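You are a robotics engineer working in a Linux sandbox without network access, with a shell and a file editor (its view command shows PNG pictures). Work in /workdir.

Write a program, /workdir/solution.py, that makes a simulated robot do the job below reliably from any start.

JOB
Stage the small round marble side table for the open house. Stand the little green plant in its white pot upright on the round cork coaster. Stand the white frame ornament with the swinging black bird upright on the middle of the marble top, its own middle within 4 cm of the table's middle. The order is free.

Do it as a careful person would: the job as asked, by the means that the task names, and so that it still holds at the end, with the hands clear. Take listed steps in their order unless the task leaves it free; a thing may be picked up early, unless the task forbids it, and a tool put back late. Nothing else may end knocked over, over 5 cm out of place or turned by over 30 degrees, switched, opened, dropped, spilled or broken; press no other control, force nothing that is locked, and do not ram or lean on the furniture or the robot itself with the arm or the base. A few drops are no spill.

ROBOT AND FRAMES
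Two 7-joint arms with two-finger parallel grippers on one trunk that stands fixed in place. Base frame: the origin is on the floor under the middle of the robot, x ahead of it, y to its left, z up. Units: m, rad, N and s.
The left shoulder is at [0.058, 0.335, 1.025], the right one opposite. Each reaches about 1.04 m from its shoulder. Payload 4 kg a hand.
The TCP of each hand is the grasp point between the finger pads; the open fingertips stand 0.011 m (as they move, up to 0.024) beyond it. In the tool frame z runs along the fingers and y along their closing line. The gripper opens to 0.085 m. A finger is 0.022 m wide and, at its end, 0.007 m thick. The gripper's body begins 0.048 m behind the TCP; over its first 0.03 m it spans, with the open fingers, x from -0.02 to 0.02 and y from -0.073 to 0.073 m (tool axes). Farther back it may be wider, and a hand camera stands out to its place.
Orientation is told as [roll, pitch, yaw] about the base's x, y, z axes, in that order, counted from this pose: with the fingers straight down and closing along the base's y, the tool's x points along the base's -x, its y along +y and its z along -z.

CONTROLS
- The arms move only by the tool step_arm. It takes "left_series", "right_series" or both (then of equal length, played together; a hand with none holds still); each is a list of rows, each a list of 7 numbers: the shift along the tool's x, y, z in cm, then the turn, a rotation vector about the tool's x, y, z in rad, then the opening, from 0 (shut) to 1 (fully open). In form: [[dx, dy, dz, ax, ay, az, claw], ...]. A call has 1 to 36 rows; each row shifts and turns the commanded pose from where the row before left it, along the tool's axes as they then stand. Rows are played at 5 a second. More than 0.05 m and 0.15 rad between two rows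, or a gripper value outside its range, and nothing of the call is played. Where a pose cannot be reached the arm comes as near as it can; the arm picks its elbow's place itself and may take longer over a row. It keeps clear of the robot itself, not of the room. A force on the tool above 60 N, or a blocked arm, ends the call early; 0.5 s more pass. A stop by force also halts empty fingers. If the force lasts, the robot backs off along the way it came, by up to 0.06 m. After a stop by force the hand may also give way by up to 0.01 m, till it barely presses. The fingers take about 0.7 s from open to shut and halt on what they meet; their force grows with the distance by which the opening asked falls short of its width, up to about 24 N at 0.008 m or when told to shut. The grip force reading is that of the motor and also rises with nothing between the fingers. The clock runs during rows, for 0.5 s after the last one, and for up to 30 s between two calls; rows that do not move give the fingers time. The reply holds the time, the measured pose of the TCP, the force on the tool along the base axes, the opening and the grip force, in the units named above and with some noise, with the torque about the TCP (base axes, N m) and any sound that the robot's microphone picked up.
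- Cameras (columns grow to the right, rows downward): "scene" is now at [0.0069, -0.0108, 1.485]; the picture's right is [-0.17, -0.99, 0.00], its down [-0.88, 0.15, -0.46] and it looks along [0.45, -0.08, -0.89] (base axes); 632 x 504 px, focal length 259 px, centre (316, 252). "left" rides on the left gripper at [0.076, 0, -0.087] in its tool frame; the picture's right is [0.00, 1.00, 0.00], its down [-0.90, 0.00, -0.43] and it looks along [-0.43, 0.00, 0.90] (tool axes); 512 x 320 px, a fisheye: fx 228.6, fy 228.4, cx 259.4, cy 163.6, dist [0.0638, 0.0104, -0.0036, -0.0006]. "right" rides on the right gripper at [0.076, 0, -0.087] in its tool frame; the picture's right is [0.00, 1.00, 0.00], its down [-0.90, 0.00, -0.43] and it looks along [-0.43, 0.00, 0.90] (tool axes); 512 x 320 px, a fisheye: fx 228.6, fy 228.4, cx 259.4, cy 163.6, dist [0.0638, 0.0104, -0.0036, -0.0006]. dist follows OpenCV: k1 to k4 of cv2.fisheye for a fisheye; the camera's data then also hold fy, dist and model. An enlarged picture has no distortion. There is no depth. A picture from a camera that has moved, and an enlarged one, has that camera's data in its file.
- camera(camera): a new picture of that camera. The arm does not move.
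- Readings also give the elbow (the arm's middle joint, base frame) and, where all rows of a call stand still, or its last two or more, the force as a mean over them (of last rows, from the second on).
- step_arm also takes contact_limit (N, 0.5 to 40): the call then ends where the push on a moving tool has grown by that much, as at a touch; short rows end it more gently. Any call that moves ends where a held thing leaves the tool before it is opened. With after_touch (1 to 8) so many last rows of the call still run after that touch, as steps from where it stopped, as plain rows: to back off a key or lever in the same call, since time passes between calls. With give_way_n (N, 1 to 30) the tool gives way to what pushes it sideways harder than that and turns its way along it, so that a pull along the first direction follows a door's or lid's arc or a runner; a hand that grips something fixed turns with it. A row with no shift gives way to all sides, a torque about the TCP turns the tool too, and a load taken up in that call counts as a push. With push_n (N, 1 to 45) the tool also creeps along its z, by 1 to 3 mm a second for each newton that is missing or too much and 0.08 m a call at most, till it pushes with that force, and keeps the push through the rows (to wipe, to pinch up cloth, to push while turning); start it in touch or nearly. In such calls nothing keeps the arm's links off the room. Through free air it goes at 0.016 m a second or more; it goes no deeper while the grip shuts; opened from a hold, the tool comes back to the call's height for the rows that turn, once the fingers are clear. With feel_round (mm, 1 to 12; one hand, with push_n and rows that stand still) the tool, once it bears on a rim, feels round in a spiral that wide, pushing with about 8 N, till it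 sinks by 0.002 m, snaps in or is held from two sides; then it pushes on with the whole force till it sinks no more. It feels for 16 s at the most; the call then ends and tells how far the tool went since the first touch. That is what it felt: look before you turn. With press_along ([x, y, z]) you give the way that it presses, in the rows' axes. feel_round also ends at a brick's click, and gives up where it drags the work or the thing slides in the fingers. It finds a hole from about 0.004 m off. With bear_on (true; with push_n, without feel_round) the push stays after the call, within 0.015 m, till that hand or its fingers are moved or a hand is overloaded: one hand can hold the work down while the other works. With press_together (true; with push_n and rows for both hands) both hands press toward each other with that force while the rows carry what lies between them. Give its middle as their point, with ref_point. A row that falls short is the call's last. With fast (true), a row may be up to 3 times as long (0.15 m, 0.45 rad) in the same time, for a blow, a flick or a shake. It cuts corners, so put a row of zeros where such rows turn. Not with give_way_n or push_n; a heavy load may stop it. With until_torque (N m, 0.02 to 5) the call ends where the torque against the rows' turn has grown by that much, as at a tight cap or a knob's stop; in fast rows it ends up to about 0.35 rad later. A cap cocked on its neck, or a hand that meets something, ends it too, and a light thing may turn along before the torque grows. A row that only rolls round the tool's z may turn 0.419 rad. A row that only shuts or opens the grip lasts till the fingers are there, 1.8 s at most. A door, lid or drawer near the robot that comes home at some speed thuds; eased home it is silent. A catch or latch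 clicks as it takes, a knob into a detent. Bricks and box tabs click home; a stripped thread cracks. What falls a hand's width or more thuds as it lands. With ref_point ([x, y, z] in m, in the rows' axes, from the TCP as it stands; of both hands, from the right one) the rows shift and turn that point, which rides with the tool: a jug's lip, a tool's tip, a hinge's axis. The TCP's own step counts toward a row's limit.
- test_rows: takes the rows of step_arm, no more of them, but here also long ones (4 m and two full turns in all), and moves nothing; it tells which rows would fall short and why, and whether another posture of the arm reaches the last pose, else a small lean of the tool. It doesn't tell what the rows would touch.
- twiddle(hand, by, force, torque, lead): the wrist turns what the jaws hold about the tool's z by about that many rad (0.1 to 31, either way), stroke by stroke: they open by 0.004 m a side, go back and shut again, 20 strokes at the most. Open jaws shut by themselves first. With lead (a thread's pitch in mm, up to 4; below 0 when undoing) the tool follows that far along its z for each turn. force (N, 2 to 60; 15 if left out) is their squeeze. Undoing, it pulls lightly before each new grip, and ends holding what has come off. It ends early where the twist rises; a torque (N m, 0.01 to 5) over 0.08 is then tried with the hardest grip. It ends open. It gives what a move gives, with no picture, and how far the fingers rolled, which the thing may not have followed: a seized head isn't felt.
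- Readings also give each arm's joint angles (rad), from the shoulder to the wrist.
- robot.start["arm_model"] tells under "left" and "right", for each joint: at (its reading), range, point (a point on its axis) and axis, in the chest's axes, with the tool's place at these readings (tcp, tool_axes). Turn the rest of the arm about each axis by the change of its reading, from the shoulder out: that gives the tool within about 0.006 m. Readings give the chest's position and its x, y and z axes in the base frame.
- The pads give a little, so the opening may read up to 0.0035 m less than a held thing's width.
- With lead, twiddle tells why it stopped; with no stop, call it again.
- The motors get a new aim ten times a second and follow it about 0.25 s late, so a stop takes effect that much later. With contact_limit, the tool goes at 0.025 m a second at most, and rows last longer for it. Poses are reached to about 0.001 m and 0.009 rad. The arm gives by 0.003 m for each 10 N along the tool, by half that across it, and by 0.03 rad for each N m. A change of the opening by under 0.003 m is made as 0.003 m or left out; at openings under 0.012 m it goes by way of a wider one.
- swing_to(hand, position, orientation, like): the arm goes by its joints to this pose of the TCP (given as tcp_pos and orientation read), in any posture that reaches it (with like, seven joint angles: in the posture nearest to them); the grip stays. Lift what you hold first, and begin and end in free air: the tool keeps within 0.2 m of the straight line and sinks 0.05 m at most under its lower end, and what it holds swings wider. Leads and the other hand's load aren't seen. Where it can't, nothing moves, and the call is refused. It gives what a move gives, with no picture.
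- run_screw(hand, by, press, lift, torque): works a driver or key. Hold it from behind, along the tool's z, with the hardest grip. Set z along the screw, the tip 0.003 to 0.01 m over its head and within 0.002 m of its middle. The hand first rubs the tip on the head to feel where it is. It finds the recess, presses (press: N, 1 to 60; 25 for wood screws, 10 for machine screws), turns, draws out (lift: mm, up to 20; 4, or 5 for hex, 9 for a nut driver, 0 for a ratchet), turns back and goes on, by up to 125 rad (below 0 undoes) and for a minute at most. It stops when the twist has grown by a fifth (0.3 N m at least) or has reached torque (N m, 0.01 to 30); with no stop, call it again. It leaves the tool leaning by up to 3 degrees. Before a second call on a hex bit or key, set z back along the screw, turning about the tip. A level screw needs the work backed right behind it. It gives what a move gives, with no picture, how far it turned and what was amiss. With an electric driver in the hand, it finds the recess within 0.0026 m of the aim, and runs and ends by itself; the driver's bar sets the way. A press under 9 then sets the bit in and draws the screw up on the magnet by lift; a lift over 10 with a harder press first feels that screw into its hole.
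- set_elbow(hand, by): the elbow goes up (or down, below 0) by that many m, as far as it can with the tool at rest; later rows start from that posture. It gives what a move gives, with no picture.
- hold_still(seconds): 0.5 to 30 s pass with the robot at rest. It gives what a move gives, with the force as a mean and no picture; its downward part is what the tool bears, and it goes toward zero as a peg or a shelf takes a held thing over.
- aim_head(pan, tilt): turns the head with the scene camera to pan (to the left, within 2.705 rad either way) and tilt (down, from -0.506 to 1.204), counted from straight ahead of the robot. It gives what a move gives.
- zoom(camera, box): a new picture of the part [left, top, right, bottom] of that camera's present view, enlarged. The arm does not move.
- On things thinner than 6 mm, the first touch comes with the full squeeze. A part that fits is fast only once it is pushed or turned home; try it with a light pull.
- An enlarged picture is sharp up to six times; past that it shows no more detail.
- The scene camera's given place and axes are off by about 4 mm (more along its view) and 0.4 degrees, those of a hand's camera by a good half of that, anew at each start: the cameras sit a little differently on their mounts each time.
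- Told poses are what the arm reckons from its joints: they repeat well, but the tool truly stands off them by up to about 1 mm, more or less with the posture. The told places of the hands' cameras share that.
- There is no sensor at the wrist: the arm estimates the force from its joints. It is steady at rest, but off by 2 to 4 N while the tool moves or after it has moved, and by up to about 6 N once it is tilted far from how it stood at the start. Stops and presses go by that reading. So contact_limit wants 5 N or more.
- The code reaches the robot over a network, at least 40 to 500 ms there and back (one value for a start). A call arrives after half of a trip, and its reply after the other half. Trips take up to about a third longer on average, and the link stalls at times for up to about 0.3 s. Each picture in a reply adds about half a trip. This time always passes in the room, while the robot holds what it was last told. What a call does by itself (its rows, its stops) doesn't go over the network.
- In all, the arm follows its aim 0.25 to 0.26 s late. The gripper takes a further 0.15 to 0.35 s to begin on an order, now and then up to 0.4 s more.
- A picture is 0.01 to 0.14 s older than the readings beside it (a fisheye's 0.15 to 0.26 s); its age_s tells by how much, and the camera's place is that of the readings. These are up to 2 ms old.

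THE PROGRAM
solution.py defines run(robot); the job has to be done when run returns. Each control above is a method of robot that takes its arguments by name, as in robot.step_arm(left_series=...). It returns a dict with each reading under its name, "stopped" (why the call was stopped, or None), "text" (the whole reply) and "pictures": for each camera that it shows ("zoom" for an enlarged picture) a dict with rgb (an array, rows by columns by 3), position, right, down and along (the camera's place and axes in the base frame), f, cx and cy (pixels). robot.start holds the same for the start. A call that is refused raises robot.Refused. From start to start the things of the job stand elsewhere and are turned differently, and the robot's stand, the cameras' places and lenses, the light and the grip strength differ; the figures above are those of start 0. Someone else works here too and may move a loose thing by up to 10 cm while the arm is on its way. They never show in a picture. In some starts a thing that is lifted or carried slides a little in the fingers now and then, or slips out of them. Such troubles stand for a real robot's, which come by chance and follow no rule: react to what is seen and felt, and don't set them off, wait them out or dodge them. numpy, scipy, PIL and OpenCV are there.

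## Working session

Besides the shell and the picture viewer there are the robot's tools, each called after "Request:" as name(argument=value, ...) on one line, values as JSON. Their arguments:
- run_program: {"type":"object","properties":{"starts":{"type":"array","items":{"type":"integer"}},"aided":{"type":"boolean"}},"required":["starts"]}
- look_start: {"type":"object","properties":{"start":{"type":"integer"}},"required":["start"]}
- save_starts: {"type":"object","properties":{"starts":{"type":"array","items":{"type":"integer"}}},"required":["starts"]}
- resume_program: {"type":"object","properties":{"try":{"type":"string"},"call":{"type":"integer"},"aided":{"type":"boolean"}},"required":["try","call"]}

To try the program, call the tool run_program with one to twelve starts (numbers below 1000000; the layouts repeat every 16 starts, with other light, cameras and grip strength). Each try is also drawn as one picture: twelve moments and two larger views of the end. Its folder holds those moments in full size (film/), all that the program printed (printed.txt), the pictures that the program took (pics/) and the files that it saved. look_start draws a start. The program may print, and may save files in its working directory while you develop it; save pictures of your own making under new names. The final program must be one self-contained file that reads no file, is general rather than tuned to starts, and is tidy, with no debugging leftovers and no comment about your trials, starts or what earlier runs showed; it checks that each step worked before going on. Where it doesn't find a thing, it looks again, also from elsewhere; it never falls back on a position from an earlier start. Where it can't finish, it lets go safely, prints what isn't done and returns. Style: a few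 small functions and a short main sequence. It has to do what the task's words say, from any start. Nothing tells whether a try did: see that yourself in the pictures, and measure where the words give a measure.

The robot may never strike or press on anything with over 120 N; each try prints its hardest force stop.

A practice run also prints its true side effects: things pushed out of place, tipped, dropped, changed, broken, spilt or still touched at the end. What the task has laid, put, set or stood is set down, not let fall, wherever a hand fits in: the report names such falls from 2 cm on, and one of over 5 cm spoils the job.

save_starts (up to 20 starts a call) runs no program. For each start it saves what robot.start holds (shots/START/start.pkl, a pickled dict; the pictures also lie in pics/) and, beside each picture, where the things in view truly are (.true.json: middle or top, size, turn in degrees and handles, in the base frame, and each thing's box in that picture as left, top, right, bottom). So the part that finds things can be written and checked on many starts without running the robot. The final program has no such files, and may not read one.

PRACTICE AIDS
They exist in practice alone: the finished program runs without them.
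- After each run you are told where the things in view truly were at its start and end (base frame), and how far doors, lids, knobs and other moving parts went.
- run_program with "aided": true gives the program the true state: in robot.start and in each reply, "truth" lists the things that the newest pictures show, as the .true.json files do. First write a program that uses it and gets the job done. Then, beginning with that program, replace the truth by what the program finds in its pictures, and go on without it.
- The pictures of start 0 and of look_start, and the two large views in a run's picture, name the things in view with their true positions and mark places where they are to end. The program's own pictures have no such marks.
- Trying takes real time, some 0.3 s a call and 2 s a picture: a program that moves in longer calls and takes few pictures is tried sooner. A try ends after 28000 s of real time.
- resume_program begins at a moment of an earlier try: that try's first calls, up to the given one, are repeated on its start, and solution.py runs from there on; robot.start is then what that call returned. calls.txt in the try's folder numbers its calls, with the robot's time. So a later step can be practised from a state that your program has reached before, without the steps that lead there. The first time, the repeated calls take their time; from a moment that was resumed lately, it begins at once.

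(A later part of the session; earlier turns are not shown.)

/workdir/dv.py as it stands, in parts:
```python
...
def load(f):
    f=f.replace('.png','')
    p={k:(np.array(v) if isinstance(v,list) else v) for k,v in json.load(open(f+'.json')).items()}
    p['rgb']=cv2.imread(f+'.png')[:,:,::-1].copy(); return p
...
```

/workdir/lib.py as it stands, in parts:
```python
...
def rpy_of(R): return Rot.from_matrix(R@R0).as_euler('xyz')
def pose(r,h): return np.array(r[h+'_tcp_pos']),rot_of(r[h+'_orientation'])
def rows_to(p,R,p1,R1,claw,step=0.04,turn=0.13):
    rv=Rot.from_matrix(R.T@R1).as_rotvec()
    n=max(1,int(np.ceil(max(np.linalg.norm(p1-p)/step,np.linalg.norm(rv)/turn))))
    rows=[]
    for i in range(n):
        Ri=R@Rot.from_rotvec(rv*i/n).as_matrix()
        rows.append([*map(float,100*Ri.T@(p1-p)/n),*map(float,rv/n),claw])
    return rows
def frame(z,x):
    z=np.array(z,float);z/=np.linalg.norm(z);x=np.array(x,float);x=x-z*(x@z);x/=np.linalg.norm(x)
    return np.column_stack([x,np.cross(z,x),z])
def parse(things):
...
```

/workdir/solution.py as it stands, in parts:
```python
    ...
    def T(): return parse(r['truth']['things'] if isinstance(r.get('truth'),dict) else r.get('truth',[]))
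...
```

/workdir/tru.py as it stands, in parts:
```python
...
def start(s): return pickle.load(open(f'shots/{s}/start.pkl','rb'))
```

View /workdir/runs/008_start2/film.png

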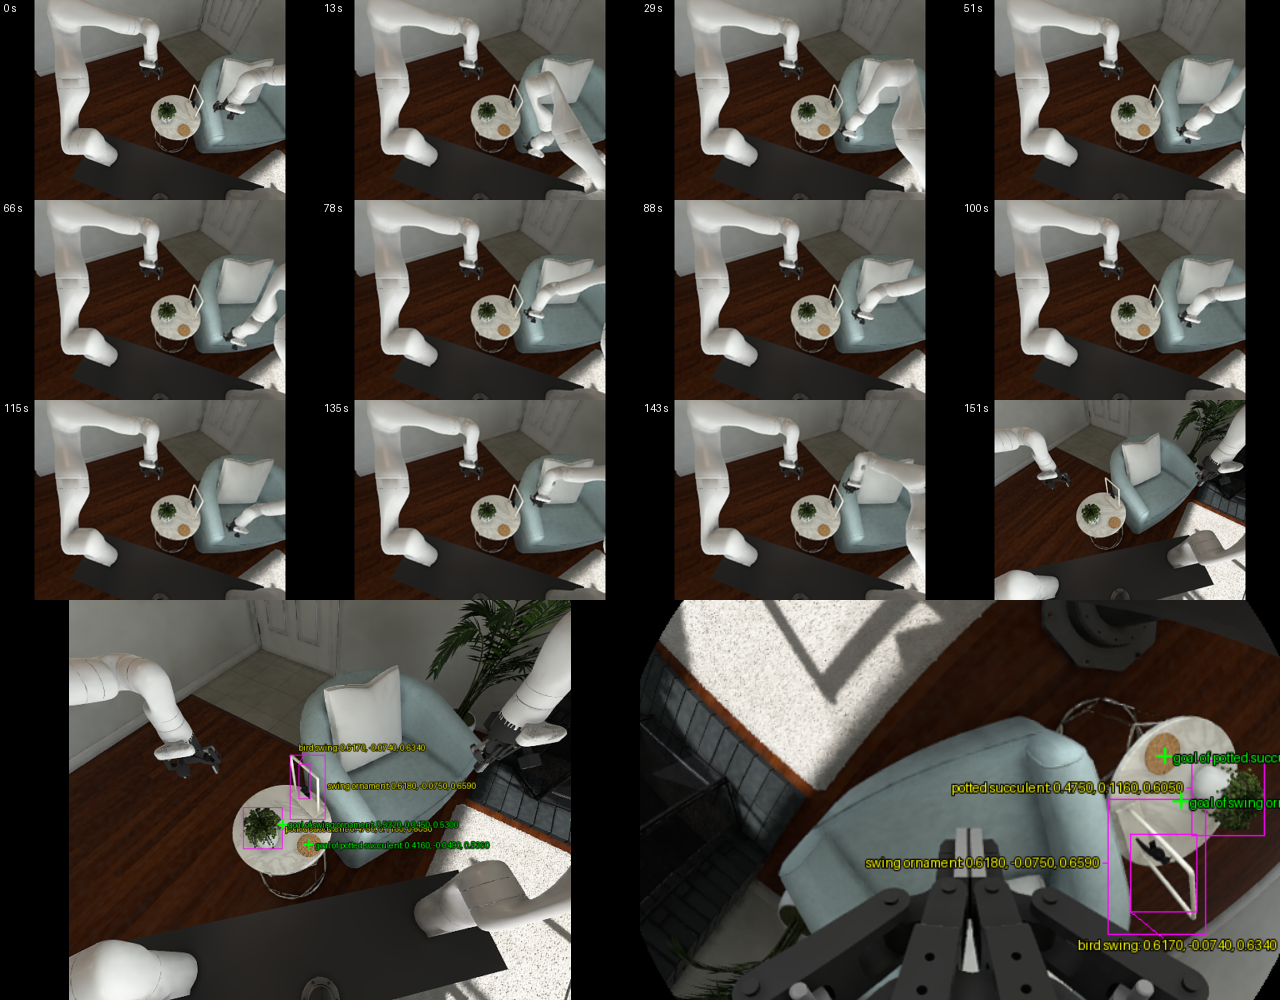

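```bash
cd /workdir; cat > kin.py <<'E'
import numpy as np, pickle
from lib import *
M=pickle.load(open('/workdir/shots/0/start.pkl','rb'))['arm_model']; CH=np.array([0,0,1.0249])
def fk(h,q):
    m=M[h]; R=np.eye(3); t=np.zeros(3); P=[];A=[]
    for i in range(7):
        a=np.array(m['axis'][i]); p=np.array(m['point'][i])
        P.append(R@p+t+CH); A.append(R@a)
        Q=Rot.from_rotvec(a/np.linalg.norm(a)*(q[i]-m['at'][i])).as_matrix()
        t=t+R@(p-Q@p); R=R@Q
    return R@m['tcp']+t+CH,R@np.array(m['tool_axes']).T,np.array(P),np.array(A)
def ik(h,p,R,q0,it=60):
    q=np.array(q0,float)
    for _ in range(it):
        x,Q,P,A=fk(h,q); e=np.r_[p-x,.3*Rot.from_matrix(R@Q.T).as_rotvec()]
        if np.linalg.norm(e)<1e-4: break
        J=np.vstack([np.cross(A,x-P).T,.3*A.T]); d=J.T@np.linalg.solve(J@J.T+1e-4*np.eye(6),e)
        q+=d*min(1,.4/np.abs(d).max())
    return q,np.linalg.norm(e)
if __name__=='__main__':
    np.set_printoptions(precision=2,suppress=True,linewidth=200)
    from dv import load
    p=load('start0/pics/000_scene')
    for u,v in [(125,355),(465,300),(500,395),(118,473)]:
        d=p['along']+p['right']*(u-p['cx'])/p['f']+p['down']*(v-p['cy'])/p['f']; print(p['position']+d*(.74-p['position'][2])/d[2])
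    for h,azs in [('left',[-95,-75,-50]),('right',[30,50,75])]:
      for c in [(.42,-.15),(.48,.12),(.73,.05),(.72,.25)]:
        for az in azs:
            a,e=np.radians([az,30]); d=np.array([np.cos(a)*np.cos(e),np.sin(a)*np.cos(e),-np.sin(e)])
            R=frame(d,[0,0,1]); p=np.array([*c,.6])-.05*np.array([np.cos(a),np.sin(a),0])
            q0=np.array(M[h]['at']); q0[:4]=[-.5,.9,-.6,1.7]; q0[4:]=[0,1,2]
            q,err=ik(h,p,R,q0); q=(q+np.pi)%(2*np.pi)-np.pi
            q2=q.copy(); q2[4]+=np.pi; q2[5]*=-1; q2[6]+=np.pi; q2=(q2+np.pi)%(2*np.pi)-np.pi
            print(h,c,az,q,q2[4:],'%.3f'%err,fk(h,q)[2][3])
E
python3 kin.py
```

```text
[0.16 0.48 0.74]
[ 0.15 -0.48  0.74]
[-0.09 -0.46  0.74]
[-0.09  0.46  0.74]
left (0.42, -0.15) -95 [-0.25  1.85 -0.96  1.65 -0.17  0.06  2.15] [ 2.97 -0.06 -0.99] 0.000 [0.45 0.44 0.92]
left (0.42, -0.15) -75 [-0.33  2.1  -1.07  1.92  0.01 -0.55  2.05] [-3.13  0.55 -1.09] 0.000 [0.4  0.46 0.82]
left (0.42, -0.15) -50 [-0.07  2.28 -1.11  2.03  0.28 -1.3   1.71] [-2.86  1.3  -1.43] 0.000 [0.38 0.36 0.76]
left (0.48, 0.12) -95 [-0.7   1.67 -0.72  1.52 -0.15  0.65  2.31] [ 2.99 -0.65 -0.83] 0.000 [0.38 0.6  0.99]
left (0.48, 0.12) -75 [-0.94  1.8  -0.81  1.86 -0.18  0.14  2.35] [ 2.96 -0.14 -0.79] 0.000 [0.3  0.67 0.93]
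left (0.48, 0.12) -50 [-1.19  2.15 -0.83  2.18  0.08 -0.54  2.25] [-3.07  0.54 -0.89] 0.000 [0.18 0.66 0.8 ]
left (0.73, 0.05) -95 [-0.06  1.94 -0.96  0.03 -0.06  1.47  1.98] [ 3.08 -1.47 -1.16] 0.019 [0.45 0.36 0.88]
left (0.73, 0.05) -75 [-0.38  1.75 -0.83  0.98 -0.35  0.63  2.07] [ 2.79 -0.63 -1.07] 0.000 [0.44 0.49 0.95]
left (0.73, 0.05) -50 [-0.57  1.96 -1.17  1.49 -0.25 -0.22  2.12] [ 2.89  0.22 -1.02] 0.000 [0.38 0.55 0.87]
left (0.72, 0.25) -95 [-0.37  1.9  -0.82  0.12 -0.07  1.64  2.12] [ 3.07 -1.64 -1.02] 0.043 [0.43 0.48 0.89]
left (0.72, 0.25) -75 [-0.61  1.75 -0.72  0.79 -0.31  1.01  2.13] [ 2.84 -1.01 -1.02] 0.000 [0.4  0.57 0.96]
left (0.72, 0.25) -50 [-0.88  1.79 -0.94  1.43 -0.4   0.2   2.25] [ 2.74 -0.2  -0.89] 0.000 [0.32 0.65 0.94]
right (0.42, -0.15) 30 [-1.46  2.4  -0.41  2.39  0.59 -1.06  2.07] [-2.55  1.06 -1.07] 0.000 [ 0.09 -0.62  0.72]
right (0.42, -0.15) 50 [-1.43  2.14 -0.66  2.27  0.14 -0.49  2.33] [-3.    0.49 -0.81] 0.000 [ 0.1  -0.68  0.8 ]
right (0.42, -0.15) 75 [-1.1   1.8  -0.72  1.98 -0.12  0.13  2.41] [ 3.02 -0.13 -0.73] 0.000 [ 0.24 -0.7   0.93]
right (0.48, 0.12) 30 [ 0.14  2.25 -1.2   1.92  0.23 -1.65  1.47] [-2.91  1.65 -1.67] 0.000 [ 0.39 -0.29  0.77]
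right (0.48, 0.12) 50 [-0.24  2.24 -1.12  1.99  0.22 -1.1   1.78] [-2.92  1.1  -1.36] 0.000 [ 0.38 -0.42  0.77]
right (0.48, 0.12) 75 [-0.4   2.01 -1.07  1.81 -0.1  -0.35  2.12] [ 3.05  0.35 -1.03] 0.000 [ 0.41 -0.49  0.85]
right (0.73, 0.05) 30 [-0.2   2.07 -1.29  1.54  0.04 -0.91  1.64] [-3.1   0.91 -1.5 ] 0.000 [ 0.42 -0.41  0.83]
right (0.73, 0.05) 50 [-0.35  1.99 -1.25  1.42 -0.18 -0.35  2.  ] [ 2.97  0.35 -1.14] 0.000 [ 0.42 -0.47  0.86]
right (0.73, 0.05) 75 [-0.22  1.78 -0.89  0.96 -0.36  0.5   2.02] [ 2.78 -0.5  -1.12] 0.000 [ 0.46 -0.43  0.94]
right (0.72, 0.25) 30 [ 0.37  1.93 -1.26  1.07 -0.15 -0.89  1.41] [ 2.99  0.89 -1.73] 0.000 [ 0.43 -0.2   0.88]
right (0.72, 0.25) 50 [ 0.16  1.95 -1.3   1.08 -0.14 -0.44  1.72] [ 3.01  0.44 -1.42] 0.000 [ 0.45 -0.28  0.87]
right (0.72, 0.25) 75 [ 0.2   1.83 -0.94  0.66 -0.37  0.4   1.84] [ 2.77 -0.4  -1.3 ] 0.000 [ 0.46 -0.26  0.92]
```

```bash
cd /workdir; cat lib.py > solution.py; cat >> solution.py <<'E'
Z=np.array([0,0,1.]); H=('left','right')
def run(robot):
    r=robot.start; last={}
    def T():
        last.update(parse(r['truth']['things'] if isinstance(r.get('truth'),dict) else r.get('truth',[]))); return last
    def pot():
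        t=T()['plant_t']; a=np.radians(t['yaw'])
        return np.array([t['centre'][0]+.0057*np.sin(a),t['centre'][1]-.0057*np.cos(a),0])
    def show(tag):
        t=T()['plant_t']; l,rr=np.array(r['left_tcp_pos']),np.array(r['right_tcp_pos']); q=pot()-(l+rr)/2; s=(l-rr)/np.linalg.norm(l-rr)
        print(f"{tag:6s} t={r['time_s']:5.1f} fl={r['left_contact_force']} fr={r['right_contact_force']} w={r['left_gripper_width']:.4f},{r['right_gripper_width']:.4f} F={r['left_grasp_force']:.1f},{r['right_grasp_force']:.1f} gap={np.linalg.norm(l-rr):.4f} ahead={q@np.cross(s,Z):.4f} side={q@s:.4f} z={t['centre'][2]-.605:.3f} hz={l[2]:.4f} tilt={t['tilt']} yaw={t['yaw']}",(r['stopped'] or '')[:170])
    def poses(c,mid,gap,z,half=65,el=30):
        o={}
        for h,s in zip(H,(-1,1)):
            a,e=np.radians([mid+s*half,el]); d=np.array([np.cos(a),np.sin(a),0]); R=frame(d*np.cos(e)-Z*np.sin(e),Z)
            o[h]=(c-d*(.036+gap)+z*Z-R@[.011,0,.019],R)
        return o
    def go(P,claw,step=.04,**k):
        nonlocal r
        n=max(len(rows_to(*pose(r,h),*P[h],claw,step)) for h in H); rows={}
        for h in H:
            p,R=pose(r,h); rows[h+'_series']=rows_to(p,R,*P[h],claw,np.linalg.norm(P[h][0]-p)/(n-.01),1)
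        r=robot.step_arm(**rows,**k)
    def carry(d,n,**k):
        nonlocal r
        rows={h+'_series':[[*map(float,100*pose(r,h)[1].T@d/n),0,0,0,claw]]*n for h in H}
        p,R=pose(r,'right'); ref=R.T@(pose(r,'left')[0]-p)/2
        r=robot.step_arm(**rows,push_n=14,press_together=True,ref_point=list(map(float,ref)),**k)
    mid=-20; claw=.7; z=.595
    P=poses(pot(),mid,.12,.85)
    for h in H:
        r=robot.swing_to(hand=h,position=list(P[h][0]),orientation=list(rpy_of(P[h][1])),like=[-.5,1.2,-.6,1.8,.8,-.8,1.6]); print(h,r[h+'_joint angles'],r[h+'_elbow'])
    go(poses(pot(),mid,.05,z),claw); show('down'); print([(r[h+'_joint angles'],r[h+'_elbow']) for h in H])
    robot.camera(camera='left'); robot.camera(camera='right')
    go(poses(pot(),mid,.003,z),claw,step=.006); show('in')
    carry(0*Z,5); show('press'); print(r['text'])
    r=robot.hold_still(seconds=1); show('wait')
    carry(.018*Z,5); show('up')
    r=robot.hold_still(seconds=2); show('wait')
    robot.camera(camera='left'); robot.camera(camera='right'); robot.camera(camera='scene')
    d=(T()['coaster']-pot())*[1,1,0]
    carry(d/2,8); show('carry')
    carry(d/2,8); show('carry');  print([(r[h+'_joint angles'],r[h+'_elbow']) for h in H])
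    carry(-.012*Z,5); show('set')
    go({h:(pose(r,h)[0]-.04*pose(r,h)[1][:,2]*[1,1,0],pose(r,h)[1]) for h in H},claw,step=.005); show('off')
    print(pot()-T()['coaster'])
E
```

```text
(no output)
```

Request:
run_program(starts=[7,3], aided=true)

```text
start 7: the program ran to its end; ended at 31 s after 17 calls; force stops 0; side effects: succulent is still touched; picture: runs/010_start7/film.png
truly, at the start (base frame, m): potted succulent middle [0.597, 0.111, 0.605], turned -16.0 degrees; coaster top [0.523, -0.072, 0.536], turned -17.0 degrees; swing ornament middle [0.728, -0.014, 0.659], turned -127.0 degrees; marble side table top [0.605, 0.043, 0.53], turned -45.0 degrees; coaster middle [0.523, -0.072, 0.533], turned -17.0 degrees; bird swing middle [0.727, -0.014, 0.634], turned to -1.9 degrees (shut -70.0, open 70.0)
truly, at the end (base frame, m): potted succulent middle [0.517, -0.065, 0.611], turned -10.0 degrees; swing ornament middle [0.728, -0.014, 0.659], turned -127.0 degrees; coaster middle [0.523, -0.073, 0.533], turned -17.0 degrees; marble side table middle [0.605, 0.043, 0.265], turned -45.0 degrees; bird swing middle [0.727, -0.014, 0.634], turned to -1.9 degrees (shut -70.0, open 70.0)
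truly, parts that move: bird swing turns from -70 (shut) to 70 (open) degrees: -1.9 at the start, -1.9 to -1.9 on the way, -1.9 at the end
, -11.9, 1.6] w=0.0601,0.0612 F=1.9,6.0 gap=0.1022 ahead=0.0269 side=-0.0071 z=0.000 hz=0.5954 tilt=0 yaw=-14.0 
time_s: 16.3
left_tcp_pos: [0.5891, 0.1638, 0.5954]
left_orientation: [-0.003, 1.037, 1.668]
left_contact_force: [-0.2, 13.3, -0.9]
left_mean force: [-0.62, 10.23, 0.04]
left_wrist_torque: [0.19, -0.05, 0.15]
left_gripper_width: 0.0601
left_grasp_force: 1.9
left_joint angles: [-0.656, 1.747, -0.866, 1.319, -0.054, 0.618, 2.089]
left_elbow: [0.3839, 0.589, 0.956]
right_tcp_pos: [0.5594, 0.066, 0.595]
right_orientation: [0.007, 1.049, -2.372]
right_contact_force: [-5.8, -11.9, 1.6]
right_mean force: [-4.46, -7.79, 0.94]
right_wrist_torque: [-0.11, -0.53, -0.33]
right_gripper_width: 0.0612
right_grasp_force: 6.0
right_joint angles: [0.12, 1.66, -0.604, 1.792, 0.206, -1.077, 0.782]
right_elbow: [0.4771, -0.286, 0.9908]
left joints allow a turn about the tool's z of: [1.745, -5.76]
right joints allow a turn about the tool's z of: [4.887, -4.538]
chest position: [0.0001, -0.0001, 1.0248]
chest axes: [[1.0, 0.0, 0.0], [0.0, 1.0, 0.0], [0.0, 0.0, 1.0]]
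head pan, tilt: [0.068, 1.005]
wait   t= 17.9 fl=[0.2, 13.0, 0.4] fr=[-5.9, -11.9, 1.8] w=0.0605,0.0612 F=1.6,6.5 gap=0.1022 ahead=0.0269 side=-0.0066 z=0.000 hz=0.5953 tilt=0 yaw=-14.0 
up     t= 19.5 fl=[0.3, 14.5, -1.5] fr=[-3.0, -13.7, -2.4] w=0.0605,0.0612 F=2.2,6.4 gap=0.1019 ahead=0.0277 side=-0.0178 z=0.016 hz=0.6124 tilt=1 yaw=-14.0 
wait   t= 22.2 fl=[0.5, 14.5, -1.5] fr=[-2.9, -13.7, -2.4] w=0.0605,0.0612 F=2.4,6.2 gap=0.1019 ahead=0.0277 side=-0.0172 z=0.016 hz=0.6123 tilt=1 yaw=-14.0 
carry  t= 25.1 fl=[3.4, 14.8, -0.5] fr=[-6.3, -12.1, -2.7] w=0.0605,0.0608 F=2.2,5.3 gap=0.1015 ahead=0.0277 side=-0.0293 z=0.016 hz=0.6133 tilt=3 yaw=-13.0 
carry  t= 27.3 fl=[4.5, 12.2, -0.5] fr=[-5.6, -8.7, -2.8] w=0.0605,0.0605 F=2.8,4.5 gap=0.1020 ahead=0.0271 side=-0.0389 z=0.017 hz=0.6148 tilt=4 yaw=-12.0 
[([-0.452, 1.794, -0.96, 1.66, -0.068, 0.077, 2.011], [0.427, 0.517, 0.936]), ([-0.227, 1.662, -0.344, 2.178, 0.578, -1.306, 0.791], [0.4669, -0.43, 0.9891])]
set    t= 29.6 fl=[4.0, 16.4, 2.1] fr=[-5.3, -12.2, 2.8] w=0.0569,0.0612 F=6.5,6.2 gap=0.1022 ahead=0.0265 side=-0.0276 z=0.007 hz=0.6041 tilt=2 yaw=-12.0 
off    t= 31.1 fl=[-0.5, 1.9, -0.6] fr=[-0.9, 1.1, 0.0] w=0.0598,0.0590 F=0.0,0.0 gap=0.1050 ahead=0.0281 side=-0.0229 z=0.006 hz=0.6036 tilt=0 yaw=-10.0 stopped in row 3 (left hand): the held thing left the tool; the commanded pose is now the measured one
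[-0.00698979  0.0013866  -0.536     ]

start 3: the program ran to its end; ended at 42 s after 17 calls; force stops 0; side effects: none; picture: runs/010_start3/film.png
truly, at the start (base frame, m): potted succulent middle [0.718, 0.231, 0.605], turned 155.0 degrees; coaster top [0.659, 0.061, 0.536], turned -45.0 degrees; swing ornament middle [0.878, 0.138, 0.659], turned 36.0 degrees; marble side table top [0.754, 0.172, 0.53], turned -45.0 degrees; bird swing middle [0.879, 0.137, 0.634], turned to -1.9 degrees (shut -70.0, open 70.0); coaster middle [0.659, 0.061, 0.533], turned -45.0 degrees; marble side table middle [0.754, 0.172, 0.265], turned -45.0 degrees
truly, at the end (base frame, m): potted succulent middle [0.78, 0.207, 0.605], turned 157.0 degrees; coaster top [0.659, 0.061, 0.536], turned -45.0 degrees; swing ornament middle [0.878, 0.138, 0.659], turned 36.0 degrees; marble side table top [0.754, 0.172, 0.53], turned -45.0 degrees; coaster middle [0.659, 0.061, 0.533], turned -45.0 degrees; marble side table middle [0.754, 0.172, 0.265], turned -45.0 degrees; bird swing middle [0.879, 0.137, 0.634], turned to -1.9 degrees (shut -70.0, open 70.0)
truly, parts that move: bird swing turns from -70 (shut) to 70 (open) degrees: -1.9 at the start, -1.9 to -1.9 on the way, -1.9 at the end
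ap=0.1828 ahead=0.0997 side=-0.0376 z=0.000 hz=0.6045 tilt=0 yaw=157.0 
press  t= 25.1 fl=[0.4, -0.1, 2.0] fr=[-3.8, -0.1, 0.4] w=0.0593,0.0593 F=0.1,0.1 gap=0.1241 ahead=0.0994 side=-0.0383 z=0.000 hz=0.6030 tilt=0 yaw=157.0 
time_s: 25.1
left_tcp_pos: [0.708, 0.3082, 0.603]
left_orientation: [-0.017, 1.042, 1.649]
left_contact_force: [0.4, -0.1, 2.0]
left_mean force: [0.06, -1.34, 0.44]
left_wrist_torque: [0.08, -0.01, -0.19]
left_gripper_width: 0.0593
left_grasp_force: 0.1
left_joint angles: [-0.501, 1.84, -0.77, 0.41, -0.175, 1.36, 2.093]
left_elbow: [0.4131, 0.532, 0.9181]
right_tcp_pos: [0.6709, 0.1899, 0.5966]
right_orientation: [0.007, 1.051, -2.349]
right_contact_force: [-3.8, -0.1, 0.4]
right_mean force: [-2.19, 1.14, -0.12]
right_wrist_torque: [-0.6, -0.42, 0.04]
right_gripper_width: 0.0593
right_grasp_force: 0.1
right_joint angles: [0.396, 1.611, -0.503, 1.229, 0.11, -0.63, 0.55]
right_elbow: [0.4501, -0.1731, 1.011]
left joints allow a turn about the tool's z of: [1.047, -5.236]
right joints allow a turn about the tool's z of: [5.061, -4.712]
chest position: [0.0001, -0.0, 1.0246]
chest axes: [[1.0, 0.0001, 0.0], [-0.0001, 1.0, 0.0], [0.0, 0.0, 1.0]]
head pan, tilt: [0.386, 0.73]
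wait   t= 26.8 fl=[-0.1, -0.4, 1.6] fr=[-3.9, -0.1, 0.5] w=0.0593,0.0593 F=0.2,0.1 gap=0.1239 ahead=0.0995 side=-0.0386 z=0.000 hz=0.6031 tilt=0 yaw=157.0 
up     t= 28.4 fl=[0.8, -2.0, -1.1] fr=[-1.0, 1.5, 2.4] w=0.0593,0.0593 F=0.0,0.0 gap=0.0707 ahead=0.0999 side=-0.0350 z=0.000 hz=0.6198 tilt=0 yaw=157.0 
wait   t= 31.1 fl=[1.0, -1.8, -1.1] fr=[-1.0, 1.4, 2.4] w=0.0593,0.0593 F=0.0,0.1 gap=0.0710 ahead=0.0998 side=-0.0365 z=0.000 hz=0.6196 tilt=0 yaw=157.0 
carry  t= 34.8 fl=[-0.3, 4.1, 3.3] fr=[-1.5, -2.5, -1.5] w=0.0644,0.0619 F=1.5,0.0 gap=0.0317 ahead=0.1378 side=-0.0178 z=0.000 hz=0.6196 tilt=0 yaw=157.0 
carry  t= 37.1 fl=[3.7, 17.4, 2.1] fr=[-4.5, -14.3, -0.5] w=0.0652,0.0619 F=2.1,0.0 gap=0.0302 ahead=0.1736 side=0.0532 z=0.000 hz=0.6187 tilt=0 yaw=157.0 
[([-0.588, 1.688, -0.846, 1.452, -0.194, 0.48, 2.166], [0.4039, 0.568, 0.9809]), ([0.271, 1.525, -0.438, 1.789, 0.185, -1.056, 0.545], [0.466, -0.2228, 1.0459])]
set    t= 38.8 fl=[1.5, 14.5, 2.2] fr=[-5.0, -12.2, -0.6] w=0.0652,0.0619 F=2.1,0.1 gap=0.0302 ahead=0.1765 side=0.0551 z=0.000 hz=0.6072 tilt=0 yaw=157.0 
off    t= 41.5 fl=[1.0, -0.5, 0.3] fr=[-1.2, 2.7, -0.7] w=0.0619,0.0597 F=0.7,0.0 gap=0.0708 ahead=0.1761 side=0.1802 z=0.000 hz=0.6059 tilt=0 yaw=157.0 
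[ 0.12322717  0.15124688 -0.536     ]
```

```bash
cd /workdir; cat runs/009_start7/printed.txt; grep -v '^left_\|^right_\|^chest' runs/009_start3/printed.txt
```

```text
cat: runs/009_start7/printed.txt: No such file or directory
grep: runs/009_start3/printed.txt: No such file or directory
```

```bash
cd /workdir; head -6 runs/010_start7/printed.txt;  head -6 runs/010_start3/printed.txt; cat > mont.py <<'E'
import sys,glob
from PIL import Image
fs=[f for a in sys.argv[2:] for f in sorted(glob.glob(a))]; n=int(sys.argv[1])
ims=[Image.open(f) for f in fs]; w=max(i.size[0] for i in ims); rows=[ims[i:i+n] for i in range(0,len(ims),n)]
hs=[max(i.size[1] for i in r) for r in rows]
W=Image.new('RGB',(w*n,sum(hs)))
for j,r in enumerate(rows):
    for i,im in enumerate(r): W.paste(im,(i*w,sum(hs[:j])))
W.save('m.png'); print(fs)
E
python3 mont.py 3 'runs/010_start7/pics/0[0-9][1-9]*.png' 'runs/010_start7/pics/0[1-9]0*.png' 'runs/010_start3/pics/0[0-9][1-9]*.png' 'runs/010_start3/pics/0[1-9]0*.png'
```

```text
left [-0.902, 1.258, -0.965, 1.478, -0.133, 0.955, 1.894] [0.3, 0.6479, 1.1591]
right [-0.091, 1.054, -0.831, 2.484, -0.082, -1.148, 0.812] [0.4211, -0.3701, 1.2371]
down   t= 12.0 fl=[-2.0, 0.9, 1.3] fr=[-0.7, 1.2, -0.4] w=0.0590,0.0590 F=0.0,0.1 gap=0.1949 ahead=0.0454 side=-0.0007 z=0.000 hz=0.5945 tilt=0 yaw=-16.0 
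[([-0.721, 1.744, -0.843, 1.258, -0.04, 0.749, 2.122], [0.367, 0.6099, 0.957]), ([0.054, 1.688, -0.564, 1.936, 0.284, -1.192, 0.806], [0.4779, -0.3138, 0.9791])]
in     t= 14.6 fl=[-1.4, 3.5, 0.1] fr=[-1.7, 0.8, -0.4] w=0.0587,0.0590 F=0.1,0.1 gap=0.1111 ahead=0.0260 side=0.0020 z=0.000 hz=0.5951 tilt=0 yaw=-16.0 
press  t= 16.3 fl=[-0.2, 13.3, -0.9] fr=[-5.8, -11.9, 1.6] w=0.0601,0.0612 F=1.9,6.0 gap=0.1022 ahead=0.0269 side=-0.0071 z=0.000 hz=0.5954 tilt=0 yaw=-14.0 
left [-0.653, 1.473, -0.808, 0.469, -0.178, 1.648, 1.874] [0.3881, 0.5901, 1.071]
right [0.239, 0.969, -0.581, 1.916, -0.131, -0.679, 0.6] [0.396, -0.254, 1.266]
down   t= 21.6 fl=[0.2, -0.3, -0.5] fr=[-2.1, 0.9, 1.2] w=0.0593,0.0593 F=0.0,0.0 gap=0.1962 ahead=0.1118 side=-0.0315 z=0.000 hz=0.6050 tilt=0 yaw=157.0 
[([-0.442, 1.932, -0.778, 0.065, -0.18, 1.602, 2.079], [0.4142, 0.5049, 0.88]), ([0.347, 1.593, -0.504, 1.381, 0.134, -0.742, 0.56], [0.4581, -0.1927, 1.0181])]
in     t= 23.4 fl=[-1.3, -0.4, 0.9] fr=[-2.1, 0.3, 1.4] w=0.0593,0.0593 F=0.1,0.1 gap=0.1828 ahead=0.0997 side=-0.0376 z=0.000 hz=0.6045 tilt=0 yaw=157.0 
press  t= 25.1 fl=[0.4, -0.1, 2.0] fr=[-3.8, -0.1, 0.4] w=0.0593,0.0593 F=0.1,0.1 gap=0.1241 ahead=0.0994 side=-0.0383 z=0.000 hz=0.6030 tilt=0 yaw=157.0 
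['runs/010_start7/pics/005_left.png', 'runs/010_start7/pics/006_right.png', 'runs/010_start7/pics/014_left.png', 'runs/010_start7/pics/015_right.png', 'runs/010_start7/pics/016_scene.png', 'runs/010_start3/pics/006_left.png', 'runs/010_start3/pics/007_right.png', 'runs/010_start3/pics/015_left.png', 'runs/010_start3/pics/016_right.png', 'runs/010_start3/pics/017_scene.png']
```

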